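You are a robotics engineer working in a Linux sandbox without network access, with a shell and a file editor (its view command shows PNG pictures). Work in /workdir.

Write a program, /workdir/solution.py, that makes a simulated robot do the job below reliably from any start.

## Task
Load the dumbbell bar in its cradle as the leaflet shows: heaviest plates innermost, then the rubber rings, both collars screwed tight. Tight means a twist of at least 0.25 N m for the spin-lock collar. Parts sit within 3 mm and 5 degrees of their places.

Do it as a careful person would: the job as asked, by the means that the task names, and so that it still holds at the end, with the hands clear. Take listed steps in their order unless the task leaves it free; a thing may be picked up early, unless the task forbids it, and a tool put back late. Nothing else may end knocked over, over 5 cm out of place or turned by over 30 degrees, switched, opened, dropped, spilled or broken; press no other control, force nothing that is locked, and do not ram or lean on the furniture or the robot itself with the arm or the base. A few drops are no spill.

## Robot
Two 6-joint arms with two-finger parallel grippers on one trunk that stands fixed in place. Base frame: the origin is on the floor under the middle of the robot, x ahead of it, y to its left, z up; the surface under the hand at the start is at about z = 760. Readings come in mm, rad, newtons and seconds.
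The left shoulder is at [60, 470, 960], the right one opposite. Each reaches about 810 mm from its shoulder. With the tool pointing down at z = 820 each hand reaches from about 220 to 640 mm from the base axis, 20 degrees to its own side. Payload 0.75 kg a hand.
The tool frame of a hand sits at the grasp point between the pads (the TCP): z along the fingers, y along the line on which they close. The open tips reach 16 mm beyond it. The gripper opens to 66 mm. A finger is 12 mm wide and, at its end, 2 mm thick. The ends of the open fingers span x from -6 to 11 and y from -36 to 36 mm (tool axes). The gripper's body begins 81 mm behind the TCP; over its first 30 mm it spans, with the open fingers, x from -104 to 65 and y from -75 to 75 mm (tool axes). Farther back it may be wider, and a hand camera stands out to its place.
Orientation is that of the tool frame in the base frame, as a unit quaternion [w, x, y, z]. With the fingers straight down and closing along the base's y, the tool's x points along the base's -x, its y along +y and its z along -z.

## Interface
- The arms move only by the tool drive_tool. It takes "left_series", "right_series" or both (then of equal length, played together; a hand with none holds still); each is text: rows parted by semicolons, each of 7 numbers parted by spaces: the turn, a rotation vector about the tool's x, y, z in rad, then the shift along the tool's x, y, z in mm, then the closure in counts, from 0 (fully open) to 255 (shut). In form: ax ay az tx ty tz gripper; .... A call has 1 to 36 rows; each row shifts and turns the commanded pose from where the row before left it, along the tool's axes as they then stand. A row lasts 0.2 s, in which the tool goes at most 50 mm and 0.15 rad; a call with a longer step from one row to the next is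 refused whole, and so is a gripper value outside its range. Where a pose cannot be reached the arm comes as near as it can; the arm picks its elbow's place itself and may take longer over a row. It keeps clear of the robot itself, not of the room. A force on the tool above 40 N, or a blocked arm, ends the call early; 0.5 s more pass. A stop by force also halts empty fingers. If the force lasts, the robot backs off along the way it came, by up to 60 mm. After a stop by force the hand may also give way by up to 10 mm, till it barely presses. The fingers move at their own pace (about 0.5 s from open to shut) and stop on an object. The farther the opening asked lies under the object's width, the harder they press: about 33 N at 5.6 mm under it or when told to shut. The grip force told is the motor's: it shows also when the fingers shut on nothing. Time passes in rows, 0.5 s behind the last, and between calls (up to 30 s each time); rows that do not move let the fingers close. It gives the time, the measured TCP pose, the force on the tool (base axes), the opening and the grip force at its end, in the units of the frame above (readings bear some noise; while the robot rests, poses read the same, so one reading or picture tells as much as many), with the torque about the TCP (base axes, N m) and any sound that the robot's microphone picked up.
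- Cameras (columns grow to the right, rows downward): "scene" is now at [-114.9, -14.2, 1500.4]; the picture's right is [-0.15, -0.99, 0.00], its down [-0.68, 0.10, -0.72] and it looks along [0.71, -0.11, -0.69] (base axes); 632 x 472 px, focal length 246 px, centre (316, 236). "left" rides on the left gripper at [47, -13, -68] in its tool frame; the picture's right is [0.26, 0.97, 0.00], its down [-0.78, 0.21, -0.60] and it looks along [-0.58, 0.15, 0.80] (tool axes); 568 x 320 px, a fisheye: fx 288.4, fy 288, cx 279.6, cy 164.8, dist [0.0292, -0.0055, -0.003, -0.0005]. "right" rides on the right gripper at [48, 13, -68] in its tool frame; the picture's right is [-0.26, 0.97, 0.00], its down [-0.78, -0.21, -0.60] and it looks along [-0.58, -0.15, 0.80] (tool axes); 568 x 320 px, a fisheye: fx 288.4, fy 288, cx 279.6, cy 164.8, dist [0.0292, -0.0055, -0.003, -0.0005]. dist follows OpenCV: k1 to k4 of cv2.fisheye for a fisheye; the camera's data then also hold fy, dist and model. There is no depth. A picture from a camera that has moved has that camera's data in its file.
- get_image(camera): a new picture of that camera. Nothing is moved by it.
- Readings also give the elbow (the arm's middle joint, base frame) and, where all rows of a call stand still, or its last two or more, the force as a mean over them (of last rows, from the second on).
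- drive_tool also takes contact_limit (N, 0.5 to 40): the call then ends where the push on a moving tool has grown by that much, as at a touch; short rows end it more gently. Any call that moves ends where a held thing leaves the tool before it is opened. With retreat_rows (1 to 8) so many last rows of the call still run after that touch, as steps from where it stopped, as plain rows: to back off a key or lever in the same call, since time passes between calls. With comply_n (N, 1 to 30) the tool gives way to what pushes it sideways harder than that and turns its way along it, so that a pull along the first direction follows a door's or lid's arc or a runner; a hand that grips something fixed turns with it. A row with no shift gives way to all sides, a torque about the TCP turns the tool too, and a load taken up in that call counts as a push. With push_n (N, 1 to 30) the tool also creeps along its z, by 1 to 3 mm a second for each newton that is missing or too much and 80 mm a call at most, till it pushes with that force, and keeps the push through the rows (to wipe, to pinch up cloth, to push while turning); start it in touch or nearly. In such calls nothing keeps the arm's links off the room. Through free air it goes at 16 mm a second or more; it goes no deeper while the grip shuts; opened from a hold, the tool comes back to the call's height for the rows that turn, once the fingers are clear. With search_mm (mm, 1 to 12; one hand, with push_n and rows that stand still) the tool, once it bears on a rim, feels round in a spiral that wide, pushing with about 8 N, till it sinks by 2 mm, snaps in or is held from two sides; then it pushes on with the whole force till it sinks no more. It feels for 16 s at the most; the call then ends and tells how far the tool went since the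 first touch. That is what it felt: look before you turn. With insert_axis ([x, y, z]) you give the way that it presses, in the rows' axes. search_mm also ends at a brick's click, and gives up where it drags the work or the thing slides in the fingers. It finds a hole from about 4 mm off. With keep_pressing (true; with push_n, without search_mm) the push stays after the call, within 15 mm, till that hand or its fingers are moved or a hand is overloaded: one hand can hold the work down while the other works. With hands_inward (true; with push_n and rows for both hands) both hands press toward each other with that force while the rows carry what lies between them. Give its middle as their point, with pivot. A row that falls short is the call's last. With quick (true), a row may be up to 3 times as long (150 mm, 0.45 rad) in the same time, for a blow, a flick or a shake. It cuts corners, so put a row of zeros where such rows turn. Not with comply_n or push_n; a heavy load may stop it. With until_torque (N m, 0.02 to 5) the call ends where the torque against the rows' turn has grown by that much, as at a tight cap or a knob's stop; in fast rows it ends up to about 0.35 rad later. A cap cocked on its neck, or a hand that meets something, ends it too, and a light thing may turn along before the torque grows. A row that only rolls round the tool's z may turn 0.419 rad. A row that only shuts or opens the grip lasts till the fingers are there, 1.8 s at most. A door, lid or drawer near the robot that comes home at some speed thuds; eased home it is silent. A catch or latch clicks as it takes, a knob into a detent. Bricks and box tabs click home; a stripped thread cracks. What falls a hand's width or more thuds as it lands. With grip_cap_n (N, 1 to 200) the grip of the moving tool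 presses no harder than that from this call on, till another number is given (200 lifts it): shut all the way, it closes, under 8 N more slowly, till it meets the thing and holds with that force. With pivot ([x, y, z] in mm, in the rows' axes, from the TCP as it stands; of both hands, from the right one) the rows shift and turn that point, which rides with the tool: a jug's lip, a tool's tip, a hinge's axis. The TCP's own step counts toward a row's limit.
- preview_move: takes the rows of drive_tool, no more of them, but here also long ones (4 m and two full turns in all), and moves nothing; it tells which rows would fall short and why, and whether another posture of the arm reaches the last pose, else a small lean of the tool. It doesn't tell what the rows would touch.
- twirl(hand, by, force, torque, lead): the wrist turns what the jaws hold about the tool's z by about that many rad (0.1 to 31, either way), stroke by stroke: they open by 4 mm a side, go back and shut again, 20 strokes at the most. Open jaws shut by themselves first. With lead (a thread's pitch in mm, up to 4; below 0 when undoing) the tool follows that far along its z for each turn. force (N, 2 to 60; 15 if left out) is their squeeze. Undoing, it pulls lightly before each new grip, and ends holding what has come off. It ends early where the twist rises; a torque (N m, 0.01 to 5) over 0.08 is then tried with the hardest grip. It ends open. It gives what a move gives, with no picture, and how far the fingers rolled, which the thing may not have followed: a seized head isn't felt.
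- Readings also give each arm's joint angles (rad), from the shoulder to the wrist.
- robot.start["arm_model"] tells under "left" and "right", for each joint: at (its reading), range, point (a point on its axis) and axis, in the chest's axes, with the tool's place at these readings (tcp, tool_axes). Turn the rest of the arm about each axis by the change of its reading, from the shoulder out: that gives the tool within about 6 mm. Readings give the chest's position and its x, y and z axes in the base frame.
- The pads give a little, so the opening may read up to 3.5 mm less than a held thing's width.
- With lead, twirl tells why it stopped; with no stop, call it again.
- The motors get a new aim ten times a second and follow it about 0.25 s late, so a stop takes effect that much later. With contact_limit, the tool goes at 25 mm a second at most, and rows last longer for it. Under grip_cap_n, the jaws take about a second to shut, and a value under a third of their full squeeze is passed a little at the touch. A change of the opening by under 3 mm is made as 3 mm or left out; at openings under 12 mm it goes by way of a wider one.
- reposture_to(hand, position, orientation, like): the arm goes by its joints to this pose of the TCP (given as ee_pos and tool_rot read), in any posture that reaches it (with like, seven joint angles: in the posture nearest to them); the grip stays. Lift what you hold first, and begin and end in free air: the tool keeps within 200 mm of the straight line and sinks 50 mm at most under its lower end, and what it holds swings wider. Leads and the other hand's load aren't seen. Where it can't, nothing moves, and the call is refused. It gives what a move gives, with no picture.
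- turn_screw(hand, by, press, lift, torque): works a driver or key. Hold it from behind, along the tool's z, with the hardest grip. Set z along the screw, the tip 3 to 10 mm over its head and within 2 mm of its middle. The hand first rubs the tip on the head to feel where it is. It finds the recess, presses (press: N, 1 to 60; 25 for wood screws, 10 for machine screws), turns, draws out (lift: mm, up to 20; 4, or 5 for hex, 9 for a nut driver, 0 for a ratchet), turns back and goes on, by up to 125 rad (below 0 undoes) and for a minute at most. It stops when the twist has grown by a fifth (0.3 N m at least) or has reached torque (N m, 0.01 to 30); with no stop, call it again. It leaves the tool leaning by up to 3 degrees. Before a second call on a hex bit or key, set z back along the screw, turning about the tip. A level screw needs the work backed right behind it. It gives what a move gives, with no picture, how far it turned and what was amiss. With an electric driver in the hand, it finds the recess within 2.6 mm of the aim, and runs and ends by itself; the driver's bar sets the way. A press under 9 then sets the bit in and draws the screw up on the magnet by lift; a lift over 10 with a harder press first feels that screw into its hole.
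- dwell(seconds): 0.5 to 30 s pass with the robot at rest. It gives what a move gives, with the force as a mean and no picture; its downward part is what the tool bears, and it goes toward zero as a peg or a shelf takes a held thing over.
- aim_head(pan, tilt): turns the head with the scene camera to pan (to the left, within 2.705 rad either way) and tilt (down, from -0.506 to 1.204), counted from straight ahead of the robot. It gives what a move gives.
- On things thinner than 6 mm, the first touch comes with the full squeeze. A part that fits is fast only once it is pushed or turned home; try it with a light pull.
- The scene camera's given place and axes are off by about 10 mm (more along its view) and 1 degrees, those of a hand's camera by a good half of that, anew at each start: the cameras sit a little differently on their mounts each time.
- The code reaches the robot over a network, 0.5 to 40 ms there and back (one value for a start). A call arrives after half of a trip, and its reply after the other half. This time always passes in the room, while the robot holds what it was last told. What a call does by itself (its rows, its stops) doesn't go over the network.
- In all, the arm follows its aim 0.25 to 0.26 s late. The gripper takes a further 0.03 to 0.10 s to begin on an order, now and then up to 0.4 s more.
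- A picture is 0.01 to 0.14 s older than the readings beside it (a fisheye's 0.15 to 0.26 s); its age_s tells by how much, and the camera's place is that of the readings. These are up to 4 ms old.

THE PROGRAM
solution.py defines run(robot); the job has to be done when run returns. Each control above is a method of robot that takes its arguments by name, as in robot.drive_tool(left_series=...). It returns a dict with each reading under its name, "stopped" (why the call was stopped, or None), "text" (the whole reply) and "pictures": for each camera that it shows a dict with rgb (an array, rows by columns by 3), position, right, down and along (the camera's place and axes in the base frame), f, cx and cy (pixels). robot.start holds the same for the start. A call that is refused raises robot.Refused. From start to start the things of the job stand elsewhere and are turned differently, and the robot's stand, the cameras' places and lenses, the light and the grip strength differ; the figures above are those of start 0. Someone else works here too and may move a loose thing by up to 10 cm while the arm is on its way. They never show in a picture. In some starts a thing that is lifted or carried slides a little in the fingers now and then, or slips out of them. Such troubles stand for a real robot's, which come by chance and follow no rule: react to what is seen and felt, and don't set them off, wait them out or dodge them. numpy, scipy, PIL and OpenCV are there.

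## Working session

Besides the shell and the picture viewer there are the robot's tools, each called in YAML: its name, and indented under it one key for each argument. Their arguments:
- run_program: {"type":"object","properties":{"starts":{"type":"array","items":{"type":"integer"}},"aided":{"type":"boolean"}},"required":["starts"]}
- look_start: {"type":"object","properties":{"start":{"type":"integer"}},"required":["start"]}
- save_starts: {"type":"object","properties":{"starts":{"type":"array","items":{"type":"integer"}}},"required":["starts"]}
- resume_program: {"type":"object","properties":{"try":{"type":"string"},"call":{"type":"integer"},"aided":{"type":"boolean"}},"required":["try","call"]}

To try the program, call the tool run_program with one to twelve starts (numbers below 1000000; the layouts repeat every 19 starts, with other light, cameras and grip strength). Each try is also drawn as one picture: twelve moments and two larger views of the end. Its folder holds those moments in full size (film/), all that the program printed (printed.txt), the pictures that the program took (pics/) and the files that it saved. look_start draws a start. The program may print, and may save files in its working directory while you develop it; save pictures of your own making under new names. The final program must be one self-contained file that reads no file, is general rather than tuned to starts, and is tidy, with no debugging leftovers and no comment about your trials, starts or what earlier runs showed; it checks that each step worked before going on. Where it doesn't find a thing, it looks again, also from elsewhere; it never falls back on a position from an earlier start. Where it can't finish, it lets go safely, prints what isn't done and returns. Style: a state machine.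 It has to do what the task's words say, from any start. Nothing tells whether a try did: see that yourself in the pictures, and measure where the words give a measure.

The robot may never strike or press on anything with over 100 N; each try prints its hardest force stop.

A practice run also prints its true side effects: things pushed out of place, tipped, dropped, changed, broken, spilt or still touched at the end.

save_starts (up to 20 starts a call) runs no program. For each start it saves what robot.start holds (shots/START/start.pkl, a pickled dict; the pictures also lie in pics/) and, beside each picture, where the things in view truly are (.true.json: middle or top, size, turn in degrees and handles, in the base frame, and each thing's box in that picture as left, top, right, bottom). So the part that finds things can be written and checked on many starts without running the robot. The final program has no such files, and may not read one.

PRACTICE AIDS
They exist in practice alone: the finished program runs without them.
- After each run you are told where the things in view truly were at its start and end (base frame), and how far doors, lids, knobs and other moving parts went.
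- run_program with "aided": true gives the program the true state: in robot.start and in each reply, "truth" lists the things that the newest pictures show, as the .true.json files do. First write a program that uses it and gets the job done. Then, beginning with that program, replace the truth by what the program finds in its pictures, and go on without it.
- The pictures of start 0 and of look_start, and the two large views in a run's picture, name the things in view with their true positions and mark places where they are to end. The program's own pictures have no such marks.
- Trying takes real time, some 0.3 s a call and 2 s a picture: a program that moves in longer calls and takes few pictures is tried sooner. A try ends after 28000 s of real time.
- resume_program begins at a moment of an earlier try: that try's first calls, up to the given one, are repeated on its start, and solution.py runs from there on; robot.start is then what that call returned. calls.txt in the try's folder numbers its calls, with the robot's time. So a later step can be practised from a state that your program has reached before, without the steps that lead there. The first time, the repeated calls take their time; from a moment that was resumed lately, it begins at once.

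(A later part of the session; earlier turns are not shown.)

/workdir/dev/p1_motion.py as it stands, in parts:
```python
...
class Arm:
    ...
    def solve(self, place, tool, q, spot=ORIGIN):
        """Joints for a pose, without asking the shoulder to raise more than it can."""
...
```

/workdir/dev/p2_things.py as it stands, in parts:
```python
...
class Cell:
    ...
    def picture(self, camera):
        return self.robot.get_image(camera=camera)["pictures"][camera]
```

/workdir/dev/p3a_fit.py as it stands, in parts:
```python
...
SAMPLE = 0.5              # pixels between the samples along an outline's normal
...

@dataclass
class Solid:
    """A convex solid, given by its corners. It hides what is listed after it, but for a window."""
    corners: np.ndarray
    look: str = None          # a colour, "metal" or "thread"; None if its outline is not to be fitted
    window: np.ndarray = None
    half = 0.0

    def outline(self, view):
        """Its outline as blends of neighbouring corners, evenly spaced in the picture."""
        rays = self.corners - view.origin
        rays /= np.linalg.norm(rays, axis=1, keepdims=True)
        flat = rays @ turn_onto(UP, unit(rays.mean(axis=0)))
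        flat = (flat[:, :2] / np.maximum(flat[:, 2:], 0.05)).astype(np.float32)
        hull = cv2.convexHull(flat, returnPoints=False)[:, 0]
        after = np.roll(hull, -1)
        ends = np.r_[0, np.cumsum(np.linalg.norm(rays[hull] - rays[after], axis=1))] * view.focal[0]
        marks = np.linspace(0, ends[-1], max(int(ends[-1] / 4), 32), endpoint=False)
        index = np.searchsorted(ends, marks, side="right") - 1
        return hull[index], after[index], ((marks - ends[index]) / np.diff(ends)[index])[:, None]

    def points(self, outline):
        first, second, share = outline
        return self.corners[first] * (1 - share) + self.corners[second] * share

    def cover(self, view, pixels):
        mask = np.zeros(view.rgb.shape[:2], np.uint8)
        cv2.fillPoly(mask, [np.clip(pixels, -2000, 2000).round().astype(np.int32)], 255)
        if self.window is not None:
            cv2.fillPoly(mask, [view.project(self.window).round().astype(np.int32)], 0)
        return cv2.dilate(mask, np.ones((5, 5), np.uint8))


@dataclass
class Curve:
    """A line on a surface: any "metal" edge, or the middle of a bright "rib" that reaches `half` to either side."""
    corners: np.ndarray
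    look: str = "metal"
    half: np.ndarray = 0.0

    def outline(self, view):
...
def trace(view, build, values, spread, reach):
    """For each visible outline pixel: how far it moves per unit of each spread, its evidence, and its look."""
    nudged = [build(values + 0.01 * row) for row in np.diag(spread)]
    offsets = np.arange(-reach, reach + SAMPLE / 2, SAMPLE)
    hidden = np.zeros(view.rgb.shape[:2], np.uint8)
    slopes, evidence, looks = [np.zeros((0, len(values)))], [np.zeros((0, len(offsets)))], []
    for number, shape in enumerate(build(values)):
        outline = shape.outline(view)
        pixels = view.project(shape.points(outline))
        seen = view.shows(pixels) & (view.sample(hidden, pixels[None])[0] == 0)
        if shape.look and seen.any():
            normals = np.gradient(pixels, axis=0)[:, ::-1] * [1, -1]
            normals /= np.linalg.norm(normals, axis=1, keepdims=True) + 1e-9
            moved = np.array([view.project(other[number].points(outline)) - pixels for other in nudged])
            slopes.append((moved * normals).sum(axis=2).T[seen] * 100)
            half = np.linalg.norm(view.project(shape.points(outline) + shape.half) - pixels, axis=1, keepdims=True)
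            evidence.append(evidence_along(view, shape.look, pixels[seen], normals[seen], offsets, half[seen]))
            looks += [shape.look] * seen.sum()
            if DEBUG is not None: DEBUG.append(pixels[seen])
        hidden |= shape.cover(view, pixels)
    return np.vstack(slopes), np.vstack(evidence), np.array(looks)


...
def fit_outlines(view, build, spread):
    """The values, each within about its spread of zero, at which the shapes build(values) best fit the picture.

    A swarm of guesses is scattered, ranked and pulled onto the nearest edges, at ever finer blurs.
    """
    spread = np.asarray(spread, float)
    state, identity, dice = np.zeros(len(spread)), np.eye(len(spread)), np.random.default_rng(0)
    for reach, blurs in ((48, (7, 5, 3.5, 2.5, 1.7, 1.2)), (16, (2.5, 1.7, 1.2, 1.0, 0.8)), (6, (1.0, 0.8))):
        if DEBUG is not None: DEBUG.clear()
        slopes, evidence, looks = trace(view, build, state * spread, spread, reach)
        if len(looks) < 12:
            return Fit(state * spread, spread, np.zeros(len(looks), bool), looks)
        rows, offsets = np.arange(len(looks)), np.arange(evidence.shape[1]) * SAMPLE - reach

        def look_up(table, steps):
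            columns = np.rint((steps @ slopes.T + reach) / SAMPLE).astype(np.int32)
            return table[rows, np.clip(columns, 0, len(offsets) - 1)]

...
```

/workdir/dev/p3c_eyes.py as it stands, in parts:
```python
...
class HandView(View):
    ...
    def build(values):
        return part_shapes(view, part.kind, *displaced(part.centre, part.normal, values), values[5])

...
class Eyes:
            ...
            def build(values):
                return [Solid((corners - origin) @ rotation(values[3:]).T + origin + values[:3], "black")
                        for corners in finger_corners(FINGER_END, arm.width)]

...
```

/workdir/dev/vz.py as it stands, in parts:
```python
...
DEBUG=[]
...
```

```bash
cd /workdir/dev; python3 - <<'E'
s=open('p3a_fit.py').read()
old=s[s.index("@dataclass\nclass Fit"):]
new='''@dataclass
class Fit:
    values: np.ndarray
    merit: float = -np.inf
    hits: np.ndarray = None   # per visible outline pixel: whether the picture bears it out
    looks: np.ndarray = None

    def support(self, *looks):
        """The share of the visible outline (of these looks) that the picture bears out."""
        hits = self.hits[np.isin(self.looks, looks)] if looks else self.hits
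        return hits.sum() / (len(hits) + 3)


def improve(view, build, spread, values, reach, blurs):
    """Scatter a swarm of guesses round the values, rank them and pull them onto the nearest edges, at each blur."""
    slopes, evidence, looks = trace(view, build, values, spread, reach)
    if len(looks) < 12:
        return Fit(values, -np.inf, np.zeros(len(looks), bool), looks)
    state, identity, dice = values / spread, np.eye(len(spread)), np.random.default_rng(0)
    rows, offsets = np.arange(len(looks)), np.arange(evidence.shape[1]) * SAMPLE - reach

    def look_up(table, steps):
        columns = np.rint((steps @ slopes.T + reach) / SAMPLE).astype(np.int32)
        return table[rows, np.clip(columns, 0, len(offsets) - 1)]

    def merit(mass, steps):
        return 0.25 * look_up(np.log1p(mass / 0.03), steps).sum(axis=1) - 0.5 * ((state + steps) ** 2).sum(axis=1)

    steps = np.zeros((1, len(spread)))
    for blur in blurs:
        mass, moment = (gaussian_filter1d(table, blur / SAMPLE, axis=1, mode="constant") * blur
                        for table in (evidence, evidence * offsets))
        fineness = np.linalg.cholesky(identity + slopes.T @ slopes / len(looks) / (2.2 * blur) ** 2)
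        scatter = dice.standard_normal((700, len(spread))) @ np.linalg.inv(fineness)
        guesses = steps[dice.integers(len(steps), size=len(scatter))] + scatter
        steps = np.vstack([steps, guesses[np.argsort(-merit(mass, guesses))[:40]]])
        for _ in range(4):
            near = look_up(mass, steps)
            weights = near / (near + 0.03) * 0.25 / blur ** 2
            stiffness = (weights[:, None, :] * slopes.T) @ slopes + identity
            pull = (weights * look_up(moment, steps) / (near + 1e-6)) @ slopes - state
            steps = np.linalg.solve(stiffness, pull[..., None])[..., 0]
        steps = steps[np.argsort(-merit(mass, steps))]
        steps = steps[np.sort(np.unique(np.rint(steps @ fineness * 2), axis=0, return_index=True)[1])[:10]]
    return Fit((state + steps[0]) * spread, merit(mass, steps)[0], look_up(mass, steps)[0] > 0.04, looks)


def fit_outlines(view, build, spread):
    """The values, each within about its spread of zero, at which the shapes build(values) best fit the picture.

    The first three values shift the shapes; where they may be far off, several starts are tried.
    """
    spread = np.asarray(spread, float)
    starts = [row * side for row in np.diag(spread)[:3] for side in (1, -1) if row.max() > 2.5]
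    fits = []
    for start in [0 * spread, *starts]:
        rough = improve(view, build, spread, start, 28, (4.5, 3, 2, 1.3))
        fits.append(improve(view, build, spread, rough.values, 12, (2, 1.3, 0.9)))
    return improve(view, build, spread, max(fits, key=lambda fit: fit.merit).values, 6, (1.0, 0.8))
'''
s=s.replace(old,new).replace("    nudged = [build(","    if DEBUG is not None: DEBUG.clear()\n    nudged = [build(")
open('p3a_fit.py','w').write(s)
E
export OMP_NUM_THREADS=1 OPENBLAS_NUM_THREADS=1; python3 x14.py | tail -26; time python3 x4.py | cut -c1-150
```

```text
outward? 1.0
[3.5 9.9 1. ] [-1.7  6.4  2. ] 0.69
[-13.   10.9   1.3] [-1.8  6.5  1.9] 0.68
[-5.4  7.   1.1] [-1.8  6.5  2.1] 0.69
[2.9 0.3 1.6] [-2.1  6.7  2.3] 0.69
[-7.4 -2.  -1.4] [-1.9  6.5  2.2] 0.69
[ 6.   0.5 -0.9] [-1.8  6.5  2.1] 0.72
[-7.8 -3.1  0. ] [-2.   6.5  2.1] 0.67
[-2.8 15.5  3. ] [-2.2  7.1  2.9] 0.69
[  0 -46   0] [ -4.8 -51.5   4.9] 0.41
[  0 -92   0] [  2.6 -81.4  -5.4] 0.44
[   0 -138    0] [  -0.1 -125.4   -7.3] 0.29
[   0 -184    0] [  -4.2 -188.6    0.2] 0.26
outward? 1.0
[3.5 9.9 1. ] [-2.5 -5.7  4.3] 0.69
[-13.   10.9   1.3] [-12.9  26.3   7.9] 0.45
[-5.4  7.   1.1] [-2.5 -5.4  3.8] 0.64
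[2.9 0.3 1.6] [-2.4 -5.   3.7] 0.7
[-7.4 -2.  -1.4] [-2.4 -4.9  3.3] 0.7
[ 6.   0.5 -0.9] [-2.4 -4.9  3.4] 0.7
[-7.8 -3.1  0. ] [-2.4 -5.2  3.8] 0.66
[-2.8 15.5  3. ] [-2.5 -5.   3.3] 0.67
[ 0 46  0] [ -6.4  34.3 -10.8] 0.47
[ 0 92  0] [ 0.3 77.3 -3.8] 0.47
[  0 138   0] [ -6.2 133.2   0.5] 0.38
[  0 184   0] [ -7.3 186.8   1.8] 0.27
2 l red    err [0.3 0.1 1.1] held [16.8 -0.2 36.9] [-0.1  0. ] 0.81 bar [-1.7 -2.1  0.4  1.2  1.4  0.1] [] 0.85 0.84 0.92 0.00
2 l red    err [-0.5  0.5  1.2] held [16.5 -0.1 37.1] [0. 0.] 0.85 bar [-0.7 -2.9  0.7  1.2  1.4  0.2] [] 0.77 0.77 0.80 0.00
2 l red    err [0.4 0.3 0. ] held [17.   0.  36.9] [0.1 0.1] 0.86 bar [-1.1 -2.6  1.2  0.8  1.5  0.1] [] 0.81 0.86 0.96 0.00
2 r red    err [-0.5  0.2  0.3] held [11.1 -0.1 41.9] [ 0.3 -0.3] 0.78 bar [ 5.8 -3.5 -1.3  2.6  0.5  0.1] [] 0.73 0.75 0.88 0.00
2 r red    err [-0.9  0.   0.4] held [11.2 -0.1 41.4] [ 0.2 -0.3] 0.79 bar [ 5.7 -3.2 -1.   2.3  0.4  0.2] [] 0.65 0.77 0.76 0.00
2 r red    err [-0.7 -0.   0.7] held [11.1 -0.2 41.4] [ 0.2 -0.3] 0.78 bar [ 5.2 -3.3 -1.2  2.5  0.4  0.2] [] 0.68 0.79 0.87 0.00
2 l blue   err [ 0.5 -0.1  0.7] held [15.6 -0.  34. ] [-0.1  0. ] 0.78 bar [-1.1 -2.2  0.4  1.4  1.4 -0. ] [0.1] 0.73 0.66 0.82 0.88
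2 l blue   err [-0.1 -0.3  0.8] held [15.6 -0.1 33.6] [ 0.  -0.1] 0.82 bar [-0.8 -2.6  1.   1.2  1.3  0.2] [-0.] 0.86 0.73 0.79 0.84
2 l blue   err [-0.1  0.4  0. ] held [15.6  0.1 33.6] [ 0.1 -0.1] 0.85 bar [-0.7 -2.4  1.4  1.2  1.6  0.2] [0.] 0.85 0.72 0.93 0.78
2 r blue   err [ 1.   0.2 -0.3] held [ 9.9 -0.1 38.1] [ 0.3 -0.3] 0.77 bar [ 5.3 -3.  -1.3  2.7  0.6  0.2] [0.4] 0.81 0.52 0.88 0.82
2 r blue   err [ 0.7  0.3 -0.9] held [10.  -0.4 38.4] [ 0.4 -0.3] 0.79 bar [ 5.1 -3.3 -1.1  2.7  0.9  0.2] [0.3] 0.83 0.62 0.86 0.83
2 r blue   err [ 0.2 -0.3 -0.3] held [ 9.8 -0.1 38.3] [ 0.3 -0.4] 0.76 bar [ 5.1 -3.3 -0.7  2.7  0.9  0.2] [0.4] 0.82 0.70 0.82 0.82
2 l yellow err [ 0.3 -0.4 -0.3] held [ 8.   0.2 32.5] [-0.1 -0.3] 0.72 bar [-1.6 -2.4  0.9  1.1  1.6  0.2] [ 0.  -0.1] 0.70 0.43 0.88 0.00
2 l yellow err [-0.2  0.5  0.6] held [ 8.1  0.1 32.7] [-0.2 -0.3] 0.73 bar [-1.1 -2.7  1.1  1.2  1.5  0.2] [0.  0.1] 0.75 0.63 0.76 0.00
2 l yellow err [-0.1  0.4  0. ] held [ 8.3  0.2 32.5] [ 0.  -0.3] 0.76 bar [-0.8 -3.2  1.1  1.2  1.7  0.2] [0. 0.] 0.70 0.70 0.80 0.00
2 r yellow err [-0.2 -0.4  0.6] held [ 7.  -0.6 35.9] [ 0.5 -0.6] 0.67 bar [ 5.7 -3.5 -2.   2.3  0.4  0.2] [0.  0.8] 0.79 0.51 0.87 0.00
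2 r yellow err [-0.2  0.8  0.8] held [ 6.7 -0.3 35.8] [ 0.3 -0.5] 0.72 bar [ 5.4 -2.7 -1.8  2.5  0.3  0.1] [0.  0.6] 0.79 0.64 0.83 0.00
2 r yellow err [ 0.1 -0.  -0.2] held [ 6.9 -0.4 35.5] [ 0.5 -0.6] 0.75 bar [ 4.8 -3.3 -1.1  2.2  0.6  0.1] [0.3 0.6] 0.79 0.68 0.82 0.00
2 l green  err [0.2 0.5 0.4] held [ 4.7 -0.  33.5] [0. 0.] 0.78 bar [-1.7 -2.8  0.3  1.4  1.4  0.2] [0.  0.  0.2] 0.86 0.59 0.80 0.00
2 l green  err [-0.9 -0.1  0.3] held [ 4.6  0.2 32.9] [-0.1  0. ] 0.76 bar [-0.5 -2.8  0.5  1.3  1.2  0.2] [0.  0.  0.5] 0.73 0.67 0.77 0.00
2 l green  err [-0.1  0.6  0. ] held [ 4.4  0.1 32.9] [-0.  -0.1] 0.73 bar [-0.6 -3.3  1.2  1.8  1.3  0.2] [0.  0.  0.6] 0.56 0.69 0.85 0.00
2 r green  err [ 0.1 -0.4  0.4] held [-3.4 -0.4 36. ] [ 0.3 -0.6] 0.75 bar [ 5.7 -3.8 -1.4  2.4  0.4  0.1] [0.  0.9 0.4] 0.71 0.59 0.88 0.00
2 r green  err [-0.9  0.2  0.4] held [-3.5 -0.5 36. ] [ 0.3 -0.5] 0.77 bar [ 5.9 -3.6 -1.6  2.2  0.8  0.1] [0.1 0.6 0.2] 0.70 0.62 0.87 0.00
2 r green  err [ 0.  -0.1 -0.6] held [-3.5 -0.4 36. ] [ 0.4 -0.6] 0.77 bar [ 5.3 -3.5 -1.   2.   0.6 -0. ] [0.2 0.5 0.3] 0.71 0.68 0.94 0.62
2 l black  err [-1.2 -0.4  1.6] held [ 2.8  0.1 30. ] [-0.6 -0.4] 0.62 bar [-1.5 -2.6  0.1  1.8  1.3  0.2] [0.  0.  0.  0.5] 0.63 0.55 0.78 0.00
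2 l black  err [-1.4 -0.1  1.1] held [ 2.8 -0.2 29.6] [-0.7 -0.5] 0.60 bar [-0.7 -3.4  0.9  1.9  1.4  0.3] [0.  0.  0.4 0.5] 0.48 0.77 0.86 0.00
2 l black  err [-1.6  0.8  1.1] held [ 2.9  0.2 30.5] [ 0.  -0.1] 0.62 bar [ 0.  -3.4  0.1  2.   1.2 -0.1] [0.  0.  0.3 0.6] 0.53 0.78 0.90 0.00
2 r black  err [-1.  -0.3  1.7] held [-3.6 -0.6 33.7] [ 0.5 -1.8] 0.60 bar [ 5.6 -3.5 -1.6  2.2  0.3  0.1] [0.  0.8 0.3 0.4] 0.70 0.57 0.84 0.00
2 r black  err [-1.2 -0.4  1.2] held [-3.6 -0.5 34.6] [ 0.2 -1.8] 0.59 bar [ 5.9 -3.4 -1.8  2.1  0.4  0. ] [-0.   0.3  0.1  0.4] 0.57 0.68 0.88 0.00
2 r black  err [-0.6  0.3  1.1] held [-3.9 -0.6 34.4] [ 0.8 -1.5] 0.53 bar [ 4.9 -3.4 -1.5  2.1  0.4 -0.1] [0.  0.4 0.3 0.5] 0.73 0.64 0.91 0.56
11 l red    err [-4.8 -0.5 32.3] held [23.4 -0.1 40.1] [0.4 0.4] 0.21 bar [ 2.4 -3.7  1.5 -1.6  0.3  0.1] [] 0.91 0.85 0.91 0.00
11 l red    err [-1.4 -0.6 34. ] held [19.1 -0.2 41. ] [0.8 0.1] 0.16 bar [ 2.1 -4.   1.7 -1.1  0.  -0.1] [] 0.91 0.89 0.78 0.00
11 l red    err [-0.4 -0.7 33.6] held [18.6 -0.5 43. ] [ 0.8 -0.1] 0.18 bar [ 2.6 -4.5  1.1 -1.2 -0.  -0.1] [] 0.91 0.87 0.82 0.00
11 r red    err [ 0.7 -0.8  0.7] held [18.1 -0.2 37.2] [ 0.1 -0.2] 0.74 bar [ 0.1  6.6  4.7  0.6 -0.5  0. ] [] 0.85 0.80 0.88 0.00
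11 r red    err [-1.1  1.2  0.9] held [17.7 -0.2 37.4] [ 0.  -0.3] 0.80 bar [ 1.6  8.   4.6 -0.  -1.2  0.1] [] 0.89 0.78 0.80 0.00
11 r red    err [-0.3  0.4  0.8] held [18.  -0.2 37. ] [ 0.2 -0.3] 0.84 bar [ 0.3  6.8  5.1  0.6 -0.6  0. ] [] 0.83 0.81 0.92 0.00
11 l blue   err [-0.8 -0.4  0.1] held [16.1  0.3 34. ] [ 0.1 -0.1] 0.76 bar [ 2.  -3.6  1.1 -1.1  0.4  0.2] [-0.1] 0.54 0.56 0.90 0.93
11 l blue   err [-0.8  0.5  1. ] held [16.1  0.4 34.4] [ 0.1 -0.2] 0.78 bar [ 1.9 -3.8  0.6 -0.8  0.2  0.2] [0.4] 0.75 0.69 0.80 0.90
11 l blue   err [-0.9  0.1  0.5] held [16.3  0.2 34. ] [ 0.1 -0.1] 0.71 bar [ 1.8 -4.2  0.9 -1.   0.4  0.3] [0.] 0.79 0.76 0.38 0.89
0 l red    err [-0.4 -1.2  1.3] held [14.3  0.3 39.4] [ 0.  -0.1] 0.71 bar [-0.5 -1.2 -1.3  2.2  2.8 -0. ] [] 0.88 0.91 0.88 0.00
0 l red    err [-0.4  0.2  0.5] held [14.3  0.2 39.1] [ 0.  -0.2] 0.73 bar [ 0.4 -2.4  0.4  2.5  3.   0.1] [] 0.76 0.89 0.86 0.00
0 l red    err [-1.1  0.8  0.5] held [14.3  0.1 39.2] [-0.  -0.2] 0.64 bar [ 1.4 -3.1  0.9  2.7  2.9  0.2] [] 0.84 0.87 0.79 0.00
0 r red    err [-1.4 -0.2  1.3] held [10.6  0.  38.6] [ 0.2 -0.1] 0.79 bar [ 3.   1.8  1.1 -0.1  1.4  0.2] [] 0.71 0.79 0.85 0.00
0 r red    err [-1.1  0.6 -0.1] held [10.6  0.2 38.5] [ 0.2 -0.1] 0.77 bar [ 3.3  2.7  2.2 -0.3  1.5  0.3] [] 0.71 0.77 0.73 0.00
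0 r red    err [-1.4  0.1  0.1] held [10.7 -0.1 38.3] [ 0.2 -0.2] 0.76 bar [ 3.2  2.4  2.7 -0.2  1.4  0.4] [] 0.78 0.75 0.82 0.00
0 l blue   err [0.7 0.1 0.2] held [12.8  0.1 33.6] [-0.1 -0.2] 0.66 bar [-0.2 -1.9 -0.8  2.4  2.8 -0.1] [0.4] 0.85 0.76 0.88 0.88
0 l blue   err [ 0.5  0.1 -0. ] held [12.9  0.1 33.2] [ 0.  -0.1] 0.67 bar [ 0.5 -2.9  0.6  2.4  3.5  0.1] [0.2] 0.82 0.76 0.93 0.75
0 l blue   err [0.3 0.1 0.1] held [12.4  0.3 33.7] [-0.1 -0.1] 0.64 bar [ 1.  -2.   1.1  2.1  3.9  0.1] [-0.1] 0.84 0.77 0.43 0.54
0 r blue   err [-0.  -0.2  0.9] held [10.8 -0.2 34.6] [ 0.1 -0.1] 0.70 bar [2.7 1.9 1.3 0.3 1.6 0.2] [0.6] 0.79 0.55 0.85 0.76
0 r blue   err [ 0.6  0.1 -0.1] held [10.9 -0.2 34.4] [ 0.3 -0.2] 0.73 bar [2.5 2.  2.7 0.3 2.1 0.3] [0.8] 0.84 0.65 0.77 0.85
0 r blue   err [ 0.2  0.6 -0.7] held [11.2 -0.  34.6] [ 0.3 -0.2] 0.72 bar [3.  2.5 3.  0.1 2.1 0.4] [0.7] 0.84 0.71 0.87 0.79
real	1m5.336s
user	1m5.097s
sys	0m0.162s
```

```bash
cd /workdir
cut -c1-175 runs/016_start2/out.txt | head -80; grep -n "slide\|feel\|==" runs/014_start2/out.txt | sed -n 1,75p | cut -c1-170
```

```text
== call 920 t=1055 real=0 tighten right collar
   s0.1 w=46.6 turned=-119.3 e6=14.7 M=0.08 F=[1.2, 2.8, 0.0] bar [525.0, 20.0, 850.0] y-89.0 t0 cr -90.0 55:-136/1 49:-118/-179 68:-110/0 93:-100/1 113:-90/1 128:-80/-177 128
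   s1.1 w=54.2 turned=-119.7 e6=11.0 M=0.11 F=[0.0, -1.5, -0.3] bar [526.0, 20.0, 850.0] y-90.0 t0 cr -90.0 55:-136/0 49:-118/180 68:-110/2 93:-100/0 113:-90/0 128:-80/4 128:8
   s2.1 w=54.2 turned=-119.0 e6=11.5 M=0.06 F=[1.2, -4.2, -1.0] bar [526.0, 20.0, 850.0] y-90.0 t0 cr -90.0 55:-136/0 49:-118/-180 68:-110/2 93:-100/0 113:-90/0 128:-80/9 128:
   s3.1 w=54.2 turned=-119.1 e6=12.0 M=0.11 F=[2.1, -2.7, -2.3] bar [526.0, 20.0, 850.0] y-90.0 t0 cr -90.0 55:-136/0 49:-118/-178 68:-111/-165 93:-101/0 113:-91/-9 128:-81/-1
   s4.1 w=54.2 turned=-119.6 e6=5.6 M=0.08 F=[0.8, -2.5, -1.4] bar [526.0, 20.0, 850.0] y-90.0 t0 cr -90.0 55:-136/0 49:-118/-179 68:-111/180 93:-101/0 113:-91/1 128:-80/2 128
   s5.1 w=49.0 turned=-120.1 e6=0.3 M=0.07 F=[6.5, -2.9, -0.9] bar [526.0, 20.0, 850.0] y-90.0 t0 cr -90.0 55:-136/0 49:-118/-180 68:-111/180 93:-101/0 113:-91/0 128:-80/1 128
   s6.1 w=49.9 turned=-119.6 e6=3.5 M=0.09 F=[10.1, -3.3, -3.1] bar [526.0, 20.0, 850.0] y-90.0 t0 cr -90.0 55:-136/0 49:-118/-180 68:-111/180 93:-101/0 113:-90/0 128:-80/1 12
   s7.1 w=49.1 turned=-119.7 e6=10.1 M=0.1 F=[-0.1, -2.1, 0.0] bar [526.0, 20.0, 850.0] y-90.0 t0 cr -90.0 55:-136/0 49:-118/-180 68:-110/179 93:-100/0 113:-90/1 128:-80/2 128
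   s8.1 w=52.8 turned=-119.6 e6=5.8 M=0.08 F=[-2.2, 2.3, 0.2] bar [526.0, 20.0, 850.0] y-90.0 t0 cr -90.0 55:-136/0 49:-118/-180 68:-110/-180 93:-100/0 113:-90/0 128:-80/-179 
   s9.1 w=49.1 turned=-119.3 e6=11.1 M=0.08 F=[1.9, -4.3, 0.1] bar [526.0, 20.0, 850.0] y-90.0 t0 cr -90.0 55:-136/0 49:-118/180 68:-110/179 93:-100/0 113:-90/1 128:-80/5 128:
   s10.1 w=49.1 turned=-119.5 e6=5.7 M=0.08 F=[2.9, -2.8, -1.0] bar [526.0, 20.0, 850.0] y-90.0 t0 cr -90.0 55:-136/0 49:-118/180 68:-110/179 93:-100/0 113:-90/1 128:-80/10 12
   s11.1 w=49.2 turned=-14.4 e6=6.9 M=0.09 F=[-3.2, 1.7, -0.1] bar [526.0, 20.0, 850.0] y-90.0 t0 cr -90.0 55:-136/0 49:-118/180 68:-110/180 93:-100/0 113:-90/0 128:-80/179 12
   s11.2 w=49.2 turned=-29.5 e6=5.7 M=0.07 F=[-1.4, 0.2, 0.1] bar [526.0, 20.0, 850.0] y-90.0 t0 cr -90.0 55:-136/0 49:-118/180 68:-110/180 93:-100/0 113:-90/0 128:-80/178 128
   s11.3 w=49.2 turned=-44.6 e6=3.5 M=0.1 F=[1.6, -1.4, 0.1] bar [526.0, 20.0, 850.0] y-90.0 t0 cr -90.0 55:-136/0 49:-118/180 68:-110/180 93:-100/0 113:-90/0 128:-80/177 128:
   s11.4 w=49.2 turned=-59.3 e6=9.3 M=0.05 F=[3.3, -1.7, -0.3] bar [526.0, 20.0, 850.0] y-90.0 t0 cr -90.0 55:-136/0 49:-118/180 68:-110/180 93:-100/0 113:-90/0 128:-80/177 12
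   s11.5 w=49.1 turned=-74.7 e6=2.1 M=0.05 F=[2.7, -2.0, -1.2] bar [526.0, 20.0, 850.0] y-90.0 t0 cr -90.0 55:-136/0 49:-118/180 68:-110/179 93:-100/0 113:-90/0 128:-80/170 12
   s11.6 w=49.1 turned=-89.5 e6=5.9 M=0.03 F=[3.1, -2.6, 0.3] bar [526.0, 20.0, 850.0] y-90.0 t0 cr -90.0 55:-136/0 49:-118/180 68:-110/179 93:-100/0 113:-90/1 128:-80/6 128:8
   s11.7 w=49.1 turned=-104.7 e6=1.7 M=0.12 F=[4.1, -3.6, 0.1] bar [526.0, 20.0, 850.0] y-90.0 t0 cr -90.0 55:-136/0 49:-118/180 68:-110/179 93:-100/0 113:-90/1 128:-80/3 128:
   s11.8 w=49.1 turned=-119.6 e6=3.5 M=0.05 F=[2.3, -4.1, -0.7] bar [526.0, 20.0, 850.0] y-90.0 t0 cr -90.0 55:-136/0 49:-118/180 68:-110/179 93:-100/0 113:-90/1 128:-80/3 128
   s0.1 w=49.2 turned=119.2 e6=16.4 M=-0.09 F=[-5.1, -6.5, 2.8] bar [526.0, 20.0, 850.0] y-90.0 t0 cr -90.0 55:-135/0 49:-118/-180 68:-110/180 93:-100/0 113:-90/1 128:-80/179 
   s1.1 w=49.0 turned=119.8 e6=5.8 M=-0.07 F=[-6.8, -4.9, 1.2] bar [526.0, 20.0, 850.0] y-90.0 t0 cr -90.0 55:-135/-180 49:-118/-180 68:-110/180 93:-100/0 113:-90/0 128:-80/18
   s2.1 w=49.0 turned=119.5 e6=12.1 M=-0.06 F=[1.2, -1.8, -0.2] bar [526.0, 20.0, 850.0] y-90.0 t0 cr -90.0 55:-134/0 49:-118/-180 68:-110/180 93:-100/0 113:-90/0 128:-80/180 
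   s3.1 w=49.0 turned=119.7 e6=1.1 M=-0.04 F=[-8.5, -6.2, 2.4] bar [526.0, 20.0, 850.0] y-90.0 t0 cr -90.0 55:-133/0 49:-118/-180 68:-110/180 93:-100/0 113:-90/0 128:-80/180 1
   s4.1 w=49.2 turned=119.7 e6=10.5 M=-0.09 F=[1.0, -0.8, -0.7] bar [526.0, 20.0, 850.0] y-90.0 t0 cr -90.0 55:-133/-180 49:-118/-180 68:-110/-180 93:-100/0 113:-90/0 128:-80/
   s5.1 w=49.0 turned=120.1 e6=11.2 M=-0.06 F=[-7.3, -6.8, 1.2] bar [526.0, 20.0, 850.0] y-90.0 t0 cr -90.0 55:-132/0 49:-118/-180 68:-110/-180 93:-100/0 113:-90/0 128:-80/180
   s6.1 w=49.1 turned=14.6 e6=18.0 M=-0.06 F=[-4.8, -2.9, 0.4] bar [526.0, 20.0, 850.0] y-90.0 t0 cr -90.0 55:-132/0 49:-118/-180 68:-110/-180 93:-100/0 113:-90/0 128:-80/180 
   s6.2 w=49.1 turned=29.9 e6=12.8 M=-0.07 F=[-11.1, -4.7, 1.6] bar [526.0, 20.0, 850.0] y-90.0 t0 cr -90.0 55:-132/0 49:-118/-180 68:-110/-180 93:-100/0 113:-90/0 128:-80/-18
   s6.3 w=49.1 turned=45.0 e6=10.6 M=-0.05 F=[-11.6, -6.7, 2.1] bar [526.0, 20.0, 850.0] y-90.0 t0 cr -90.0 55:-132/0 49:-118/-180 68:-110/-180 93:-100/0 113:-90/0 128:-80/-18
   s6.4 w=49.1 turned=60.1 e6=9.4 M=-0.11 F=[-10.7, -6.7, 3.4] bar [526.0, 20.0, 850.0] y-90.0 t0 cr -90.0 55:-132/0 49:-118/-180 68:-110/-180 93:-100/0 113:-90/0 128:-80/-180
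   s6.5 w=49.1 turned=75.2 e6=7.2 M=-0.05 F=[-10.2, -6.2, 3.2] bar [526.0, 20.0, 850.0] y-90.0 t0 cr -90.0 55:-132/0 49:-118/-180 68:-110/-180 93:-100/0 113:-90/0 128:-80/180 
   s6.6 w=49.1 turned=90.0 e6=11.0 M=-0.09 F=[-9.2, -5.6, 2.2] bar [526.0, 20.0, 850.0] y-90.0 t0 cr -90.0 55:-132/0 49:-118/-180 68:-110/-180 93:-100/0 113:-90/0 128:-80/180 
   s6.7 w=49.0 turned=105.0 e6=10.8 M=-0.06 F=[-9.6, -7.1, 1.7] bar [526.0, 20.0, 850.0] y-90.0 t0 cr -90.0 55:-131/0 49:-118/-180 68:-110/-180 93:-100/0 113:-90/0 128:-80/180
   s6.8 w=49.0 turned=120.4 e6=3.6 M=-0.08 F=[-11.8, -7.2, 3.3] bar [526.0, 20.0, 850.0] y-90.0 t0 cr -90.0 55:-131/0 49:-118/-180 68:-110/-180 93:-100/0 113:-90/0 128:-80/180
   s7.1 w=49.8 turned=15.2 e6=5.6 M=-0.04 F=[-2.6, -0.7, 0.0] bar [526.0, 20.0, 850.0] y-90.0 t0 cr -90.0 55:-131/-180 49:-118/-180 68:-110/-180 93:-100/0 113:-90/0 128:-80/-1
   s7.2 w=49.8 turned=30.0 e6=8.4 M=-0.05 F=[-2.2, -2.4, 0.8] bar [526.0, 20.0, 850.0] y-90.0 t0 cr -90.0 55:-131/-180 49:-118/-180 68:-110/-180 93:-100/0 113:-90/0 128:-80/-1
   s7.3 w=49.8 turned=45.2 e6=5.2 M=-0.05 F=[-7.0, -4.6, 2.5] bar [526.0, 20.0, 850.0] y-90.0 t0 cr -90.0 55:-131/-180 49:-118/-180 68:-110/-180 93:-100/0 113:-90/0 128:-80/-1
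   s7.4 w=49.8 turned=60.2 e6=5.0 M=-0.08 F=[-6.9, -3.7, 2.5] bar [526.0, 20.0, 850.0] y-90.0 t0 cr -90.0 55:-131/-180 49:-118/-180 68:-110/-180 93:-100/0 113:-90/0 128:-80/-1
   s7.5 w=49.7 turned=74.9 e6=10.8 M=-0.11 F=[-8.5, -5.9, 2.4] bar [526.0, 20.0, 850.0] y-90.0 t0 cr -90.0 55:-131/-180 49:-117/-180 68:-110/-180 93:-100/0 113:-90/0 128:-80/1
   s7.6 w=49.7 turned=90.3 e6=3.6 M=-0.07 F=[-10.0, -6.3, 4.3] bar [526.0, 20.0, 850.0] y-90.0 t0 cr -90.0 55:-131/-180 49:-117/-180 68:-110/-180 93:-100/0 113:-90/1 128:-80/1
   s7.7 w=49.7 turned=105.0 e6=8.4 M=-0.07 F=[-11.6, -7.0, 5.0] bar [526.0, 20.0, 850.0] y-90.0 t0 cr -90.0 55:-131/-180 49:-117/-180 68:-110/-180 93:-100/0 113:-90/1 128:-80/
   s7.8 w=49.6 turned=120.4 e6=1.2 M=-0.05 F=[-8.8, -5.7, 2.9] bar [526.0, 20.0, 850.0] y-90.0 t0 cr -90.0 55:-131/-180 49:-117/-180 68:-110/-180 93:-100/0 113:-90/1 128:-80/1
   s8.1 w=49.1 turned=14.6 e6=11.7 M=-0.05 F=[3.0, 2.6, -0.3] bar [526.0, 20.0, 850.0] y-90.0 t0 cr -90.0 55:-131/-180 49:-117/-180 68:-110/-180 93:-100/0 113:-90/0 128:-80/-1
   s8.2 w=49.1 turned=30.0 e6=4.5 M=-0.05 F=[-4.3, -0.8, 0.0] bar [526.0, 20.0, 850.0] y-90.0 t0 cr -90.0 55:-131/-180 49:-117/-180 68:-110/-180 93:-100/0 113:-90/0 128:-80/-1
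   s8.3 w=49.1 turned=44.5 e6=13.3 M=-0.08 F=[1.9, 0.0, -0.5] bar [526.0, 20.0, 850.0] y-90.0 t0 cr -90.0 55:-130/-180 49:-117/-180 68:-110/-180 93:-100/0 113:-90/1 128:-80/-1
   s8.4 w=49.0 turned=59.4 e6=15.1 M=-0.1 F=[3.3, 0.8, 0.2] bar [526.0, 20.0, 850.0] y-90.0 t0 cr -90.0 55:-130/-180 49:-117/-180 68:-110/-180 93:-100/0 113:-90/1 128:-80/180 
   s8.5 w=49.0 turned=74.8 e6=7.9 M=-0.08 F=[-2.6, -2.3, -0.5] bar [526.0, 20.0, 850.0] y-90.0 t0 cr -90.0 55:-130/0 49:-117/-180 68:-110/-180 93:-100/0 113:-90/1 128:-80/180 
   s8.6 w=49.0 turned=90.0 e6=4.7 M=0.0 F=[-4.5, -3.0, 0.3] bar [526.0, 20.0, 850.0] y-90.0 t0 cr -90.0 55:-130/0 49:-117/-180 68:-110/-180 93:-100/0 113:-90/1 128:-80/-180 12
   s8.7 w=49.0 turned=104.9 e6=6.5 M=-0.01 F=[-4.5, -3.2, 1.2] bar [526.0, 20.0, 850.0] y-90.0 t0 cr -90.0 55:-130/0 49:-117/-180 68:-110/-180 93:-100/0 113:-90/1 128:-80/-180
   s8.8 w=49.0 turned=120.2 e6=1.3 M=-0.07 F=[-4.0, -2.5, -0.4] bar [526.0, 21.0, 850.0] y-90.0 t0 cr -90.0 55:-131/0 49:-118/-180 68:-111/-180 93:-101/0 113:-91/1 128:-81/-18
   s9.1 w=49.1 turned=15.1 e6=-1.2 M=-0.06 F=[-6.0, -1.4, 1.1] bar [526.0, 21.0, 850.0] y-90.0 t0 cr -90.0 55:-131/0 49:-118/-180 68:-111/-180 93:-101/0 113:-91/0 128:-81/-180
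   s9.2 w=49.1 turned=29.5 e6=10.6 M=-0.09 F=[-3.9, -1.0, 1.2] bar [526.0, 21.0, 850.0] y-90.0 t0 cr -90.0 55:-131/0 49:-118/-180 68:-111/-180 93:-101/0 113:-91/0 128:-81/-180
   s9.3 w=49.1 turned=44.3 e6=12.4 M=-0.1 F=[0.8, -2.5, 0.2] bar [526.0, 21.0, 850.0] y-90.0 t0 cr -90.0 55:-131/0 49:-118/-180 68:-111/-180 93:-101/0 113:-91/0 128:-81/-180 1
   s9.4 w=49.1 turned=59.3 e6=13.2 M=-0.08 F=[-3.4, -3.0, 1.0] bar [526.0, 21.0, 850.0] y-90.0 t0 cr -90.0 55:-131/0 49:-118/-180 68:-111/180 93:-101/0 113:-91/2 128:-81/179 1
   s9.5 w=49.1 turned=74.2 e6=15.0 M=-0.05 F=[-7.7, -6.5, 2.2] bar [526.0, 21.0, 850.0] y-90.0 t0 cr -90.0 55:-131/0 49:-118/-179 68:-111/-180 93:-101/0 113:-91/1 128:-81/-180
   s9.6 w=49.1 turned=89.5 e6=9.8 M=-0.06 F=[-5.6, -4.7, 2.3] bar [526.0, 21.0, 850.0] y-90.0 t0 cr -90.0 55:-131/0 49:-118/-180 68:-111/-180 93:-101/0 113:-90/0 128:-80/-180 
   s9.7 w=49.1 turned=104.6 e6=7.6 M=-0.05 F=[-5.3, -4.3, 2.7] bar [526.0, 21.0, 850.0] y-90.0 t0 cr -90.0 55:-131/0 49:-118/-180 68:-111/-180 93:-100/0 113:-90/0 128:-80/-180
   s9.8 w=49.1 turned=119.6 e6=7.4 M=-0.08 F=[-7.2, -5.2, 2.6] bar [526.0, 21.0, 850.0] y-90.0 t0 cr -90.0 55:-130/0 49:-118/-180 68:-110/-180 93:-100/0 113:-90/7 128:-80/178 
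   s10.1 w=49.4 turned=13.5 e6=23.9 M=-0.23 F=[1.6, -0.9, 0.0] bar [526.0, 21.0, 850.0] y-90.0 t0 cr -90.0 55:-130/-180 49:-118/-180 68:-110/-180 93:-100/0 113:-90/-178 128:-8
   s10.2 w=49.4 turned=25.8 e6=70.7 M=-0.63 F=[-1.8, -0.3, 1.0] bar [526.0, 21.0, 850.0] y-90.0 t1 cr -90.0 55:-130/-180 49:-118/-180 68:-110/-180 93:-100/0 113:-90/-180 128:-
== end call 1150 real=549
1:== call 0 t=0 real=0 wake None None
2:== call 17 t=18 real=18 survey None None
3:== call 18 t=18 real=19 choose None None
4:== call 18 t=18 real=19 find left 1 kg plate
5:== call 20 t=20 real=21 grasp left 1 kg plate
7:== call 26 t=26 real=28 lift left 1 kg plate
10:== call 29 t=29 real=35 carry left 1 kg plate
11:== call 31 t=33 real=41 aim left 1 kg plate
14:== call 36 t=36 real=47 thread left 1 kg plate
15:      feel 0 cov=6.9 want=[0. 0. 0.] off=[-0.6  0.   0.2] | part [524, 170, 851] y81 t91 bar [525, 20, 850] y-90 t0 cradle [525, 20, 812] y-90 t0 holder [350, 216, 797
16:      feel 1 cov=7.5 want=[0. 0. 0.] off=[-0.3  0.  -0.3] | part [524, 170, 850] y81 t91 bar [525, 20, 850] y-90 t0 cradle [525, 20, 812] y-90 t0 holder [350, 216, 797
17:      feel 2 cov=11.3 want=[-0.1  0.  -1. ] off=[-1.5  0.  -0.4] | part [523, 166, 850] y93 t91 bar [525, 20, 850] y-90 t0 cradle [525, 20, 812] y-90 t0 holder [350, 2
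18:      slide f=1.0 step=3.0 cov=13.4/75.0 off=[0.  0.  0.1] | part [523, 164, 850] y74 t91 bar [525, 20, 850] y-90 t0 cradle [525, 20, 812] y-90 t0 holder [350, 216, 79
19:      slide f=1.0 step=3.1 cov=18.3/75.0 off=[-0.1  0.  -0. ] | part [523, 159, 850] y91 t91 bar [525, 20, 850] y-90 t0 cradle [525, 20, 812] y-90 t0 holder [350, 216,
20:      slide f=1.0 step=7.0 cov=26.3/75.0 off=[-0.1  0.  -0.3] | part [523, 151, 850] y79 t92 bar [525, 20, 850] y-90 t0 cradle [525, 20, 812] y-90 t0 holder [350, 216,
21:      slide f=1.0 step=7.0 cov=35.6/75.0 off=[ 0.1  0.  -0.2] | part [523, 142, 850] y90 t91 bar [525, 20, 850] y-90 t0 cradle [525, 20, 812] y-90 t0 holder [350, 216,
22:      slide f=0.0 step=7.0 cov=42.3/75.0 off=[ 0.   0.  -0.4] | part [523, 135, 850] y76 t91 bar [525, 20, 850] y-90 t0 cradle [525, 20, 812] y-90 t0 holder [350, 216,
23:      slide f=0.0 step=7.0 cov=49.8/75.0 off=[ 0.5  0.  -0.2] | part [523, 127, 850] y77 t91 bar [525, 20, 850] y-90 t0 cradle [525, 20, 812] y-90 t0 holder [350, 216,
24:      slide f=0.0 step=7.0 cov=56.7/75.0 off=[ 0.5  0.  -0.5] | part [523, 120, 849] y80 t91 bar [525, 20, 850] y-90 t0 cradle [525, 20, 812] y-90 t0 holder [350, 216,
25:      slide f=0.0 step=7.0 cov=62.5/75.0 off=[ 0.5  0.  -0.6] | part [523, 115, 849] y85 t91 bar [525, 20, 850] y-90 t0 cradle [525, 20, 812] y-90 t0 holder [350, 216,
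26:      slide f=0.0 step=7.0 cov=68.4/75.0 off=[ 0.5  0.  -0.6] | part [523, 108, 850] y85 t91 bar [525, 20, 850] y-90 t0 cradle [525, 20, 812] y-90 t0 holder [350, 216,
27:      slide f=0.0 step=6.6 cov=74.8/75.0 off=[ 0.5  0.  -0.5] | part [523, 102, 850] y85 t91 bar [525, 20, 850] y-90 t0 cradle [525, 20, 812] y-90 t0 holder [350, 216,
28:== call 50 t=47 real=64 release left 1 kg plate
32:== call 56 t=53 real=71 push left 1 kg plate
34:      slide f=1.5 step=3.0 cov=4.9/15.0 off=[-0.8  0.  -0. ] | part [524, 104, 849] y22 t90 bar [525, 20, 850] y-90 t0 cradle [525, 20, 812] y-90 t0 holder [350, 216, 
35:      slide f=1.5 step=2.1 cov=4.8/15.0 off=[1.  0.  0.3] | part [524, 104, 849] y31 t90 bar [525, 20, 850] y-90 t0 cradle [525, 20, 812] y-90 t0 holder [350, 216, 797
36:      slide f=2.5 step=0.5 cov=5.2/15.0 off=[1.6 0.  0.4] | part [524, 103, 849] y21 t90 bar [525, 20, 850] y-90 t0 cradle [525, 20, 812] y-90 t0 holder [350, 216, 797
37:      slide f=3.5 step=0.6 cov=8.7/15.0 off=[-1.1  0.   1. ] | part [524, 100, 849] y1 t90 bar [525, 20, 850] y-90 t0 cradle [525, 20, 812] y-90 t0 holder [350, 216, 7
38:      slide f=2.5 step=1.0 cov=8.8/15.0 off=[0.5 0.  0.5] | part [524, 100, 849] y1 t90 bar [525, 20, 850] y-90 t0 cradle [525, 20, 812] y-90 t0 holder [350, 216, 797]
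39:      slide f=3.5 step=0.5 cov=8.8/15.0 off=[2.2 0.  0.7] | part [524, 100, 849] y0 t90 bar [525, 20, 850] y-90 t0 cradle [525, 20, 812] y-90 t0 holder [350, 216, 797]
40:      slide f=4.725 step=0.5 cov=8.9/15.0 off=[1.1 0.  0.5] | part [524, 100, 849] y0 t90 bar [525, 20, 850] y-90 t0 cradle [525, 20, 812] y-90 t0 holder [350, 216, 79
41:      slide f=6.378749999999999 step=0.5 cov=8.8/15.0 off=[ 1.2  0.  -0.4] | part [524, 100, 849] y0 t90 bar [525, 20, 850] y-90 t0 cradle [525, 20, 812] y-90 t0 holde
44:== call 73 t=73 real=92 step_done left 1 kg plate
45:== call 74 t=77 real=95 choose left 1 kg plate
46:== call 74 t=77 real=95 find right 1 kg plate
47:== call 76 t=79 real=97 grasp right 1 kg plate
49:== call 82 t=86 real=106 lift right 1 kg plate
52:== call 85 t=89 real=113 carry right 1 kg plate
53:== call 87 t=93 real=120 aim right 1 kg plate
56:== call 94 t=97 real=129 thread right 1 kg plate
57:      feel 0 cov=6.3 want=[0. 0. 0.] off=[-0.7  0.   0.3] | part [524, -131, 850] y20 t90 bar [524, 20, 850] y-90 t0 cradle [525, 20, 812] y-90 t0 holder [358, -180, 7
58:      feel 1 cov=9.5 want=[0. 0. 0.] off=[-0.8  0.   0.2] | part [524, -128, 850] y19 t90 bar [524, 20, 850] y-90 t0 cradle [525, 20, 812] y-90 t0 holder [358, -180, 7
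59:      feel 2 cov=15.2 want=[ 0.1  0.  -1. ] off=[-1.8  0.  -0.2] | part [523, -122, 850] y24 t90 bar [524, 20, 850] y-90 t0 cradle [525, 20, 812] y-90 t0 holder [358, 
60:      slide f=1.0 step=3.0 cov=18.3/75.0 off=[0.3 0.  0.4] | part [524, -119, 850] y28 t90 bar [524, 20, 850] y-90 t0 cradle [525, 20, 812] y-90 t0 holder [358, -180, 
61:      slide f=1.0 step=4.7 cov=24.0/75.0 off=[ 0.1  0.  -0.1] | part [523, -113, 850] y27 t90 bar [524, 20, 850] y-90 t0 cradle [525, 20, 812] y-90 t0 holder [358, -18
62:      slide f=1.0 step=7.0 cov=33.5/75.0 off=[ 0.1  0.  -0.3] | part [523, -104, 850] y30 t90 bar [524, 20, 850] y-90 t0 cradle [525, 20, 812] y-90 t0 holder [358, -18
63:      slide f=0.0 step=7.0 cov=40.6/75.0 off=[-0.2  0.  -0.6] | part [523, -96, 850] y29 t90 bar [524, 20, 850] y-90 t0 cradle [525, 20, 812] y-90 t0 holder [358, -180
64:      slide f=0.0 step=7.0 cov=47.8/75.0 off=[ 0.6  0.  -0.2] | part [524, -89, 850] y-9 t90 bar [524, 20, 850] y-90 t0 cradle [525, 20, 812] y-90 t0 holder [358, -180
65:      slide f=0.0 step=7.0 cov=55.3/75.0 off=[0.8 0.  0.6] | part [524, -82, 851] y-1 t90 bar [524, 20, 850] y-90 t0 cradle [525, 20, 812] y-90 t0 holder [358, -180, 7
66:      slide f=0.0 step=7.0 cov=62.3/75.0 off=[ 0.   0.  -0.3] | part [524, -75, 850] y-5 t90 bar [524, 20, 850] y-90 t0 cradle [525, 20, 812] y-90 t0 holder [358, -180
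67:      slide f=0.0 step=7.0 cov=67.9/75.0 off=[ 0.7  0.  -0. ] | part [524, -69, 850] y11 t90 bar [524, 20, 850] y-90 t0 cradle [525, 20, 812] y-90 t0 holder [358, -180
68:      slide f=0.0 step=7.0 cov=72.9/75.0 off=[0.9 0.  0.5] | part [524, -64, 850] y11 t90 bar [524, 20, 850] y-90 t0 cradle [525, 20, 812] y-90 t0 holder [358, -180, 7
69:      slide f=0.0 step=2.1 cov=73.0/75.0 off=[0.9 0.  0.7] | part [524, -64, 851] y9 t90 bar [524, 20, 850] y-90 t0 cradle [525, 20, 812] y-90 t0 holder [358, -180, 79
70:      slide f=1.0 step=0.5 cov=73.9/75.0 off=[0.7 0.  0.3] | part [524, -63, 850] y7 t90 bar [524, 20, 850] y-90 t0 cradle [525, 20, 812] y-90 t0 holder [358, -180, 79
71:      slide f=2.0 step=1.1 cov=75.6/75.0 off=[0.2 0.  0.1] | part [524, -61, 850] y15 t90 bar [524, 20, 850] y-90 t0 cradle [525, 20, 812] y-90 t0 holder [358, -180, 7
72:== call 110 t=109 real=151 release right 1 kg plate
76:== call 116 t=114 real=159 push right 1 kg plate
78:      slide f=1.5 step=3.0 cov=6.5/13.0 off=[-0.7  0.   0.7] | part [524, -62, 849] y-1 t90 bar [524, 20, 850] y-90 t0 cradle [525, 20, 812] y-90 t0 holder [358, -180,
79:      slide f=0.5 step=1.0 cov=6.4/13.0 off=[ 0.2  0.  -1.1] | part [524, -62, 849] y1 t90 bar [524, 20, 850] y-90 t0 cradle [525, 20, 812] y-90 t0 holder [358, -180, 
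80:      slide f=1.5 step=0.5 cov=6.3/13.0 off=[ 0.4  0.  -1.1] | part [524, -62, 849] y1 t90 bar [524, 20, 850] y-90 t0 cradle [525, 20, 812] y-90 t0 holder [358, -180, 
81:      slide f=2.5 step=0.5 cov=7.1/13.0 off=[0.7 0.  0.3] | part [524, -61, 849] y0 t90 bar [524, 20, 850] y-90 t0 cradle [525, 20, 812] y-90 t0 holder [358, -180, 797
82:      slide f=3.5 step=1.0 cov=7.7/13.0 off=[ 1.9  0.  -0.1] | part [524, -60, 849] y-1 t90 bar [524, 20, 850] y-90 t0 cradle [525, 20, 812] y-90 t0 holder [358, -180,
83:      slide f=4.725 step=0.8 cov=7.9/13.0 off=[2.1 0.  1.1] | part [524, -60, 849] y0 t90 bar [524, 20, 850] y-90 t0 cradle [525, 20, 812] y-90 t0 holder [358, -180, 7
84:      slide f=6.378749999999999 step=0.5 cov=7.7/13.0 off=[1.4 0.  0.2] | part [524, -60, 849] y0 t90 bar [524, 20, 850] y-90 t0 cradle [525, 20, 812] y-90 t0 holder [
87:== call 131 t=133 real=181 step_done right 1 kg plate
88:== call 133 t=136 real=185 choose right 1 kg plate
89:== call 133 t=136 real=185 find left 0.75 kg plate
90:== call 135 t=139 real=188 grasp left 0.75 kg plate
92:== call 141 t=146 real=197 lift left 0.75 kg plate
95:== call 144 t=149 real=203 carry left 0.75 kg plate
96:== call 147 t=155 real=212 aim left 0.75 kg plate
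99:== call 153 t=158 real=220 thread left 0.75 kg plate
100:      feel 0 cov=7.1 want=[0. 0. 0.] off=[-0.6  0.  -0.4] | part [523, 170, 850] y100 t91 bar [524, 20, 850] y-90 t0 cradle [525, 20, 812] y-90 t0 holder [350, 216, 7
101:      feel 1 cov=10.0 want=[0. 0. 0.] off=[-0.3  0.  -0.3] | part [523, 167, 850] y97 t91 bar [524, 20, 850] y-90 t0 cradle [525, 20, 812] y-90 t0 holder [350, 216, 7
102:      slide f=1.0 step=3.0 cov=12.5/40.0 off=[ 0.2  0.  -0.2] | part [524, 164, 850] y93 t91 bar [524, 20, 850] y-90 t0 cradle [525, 20, 812] y-90 t0 holder [350, 216
```

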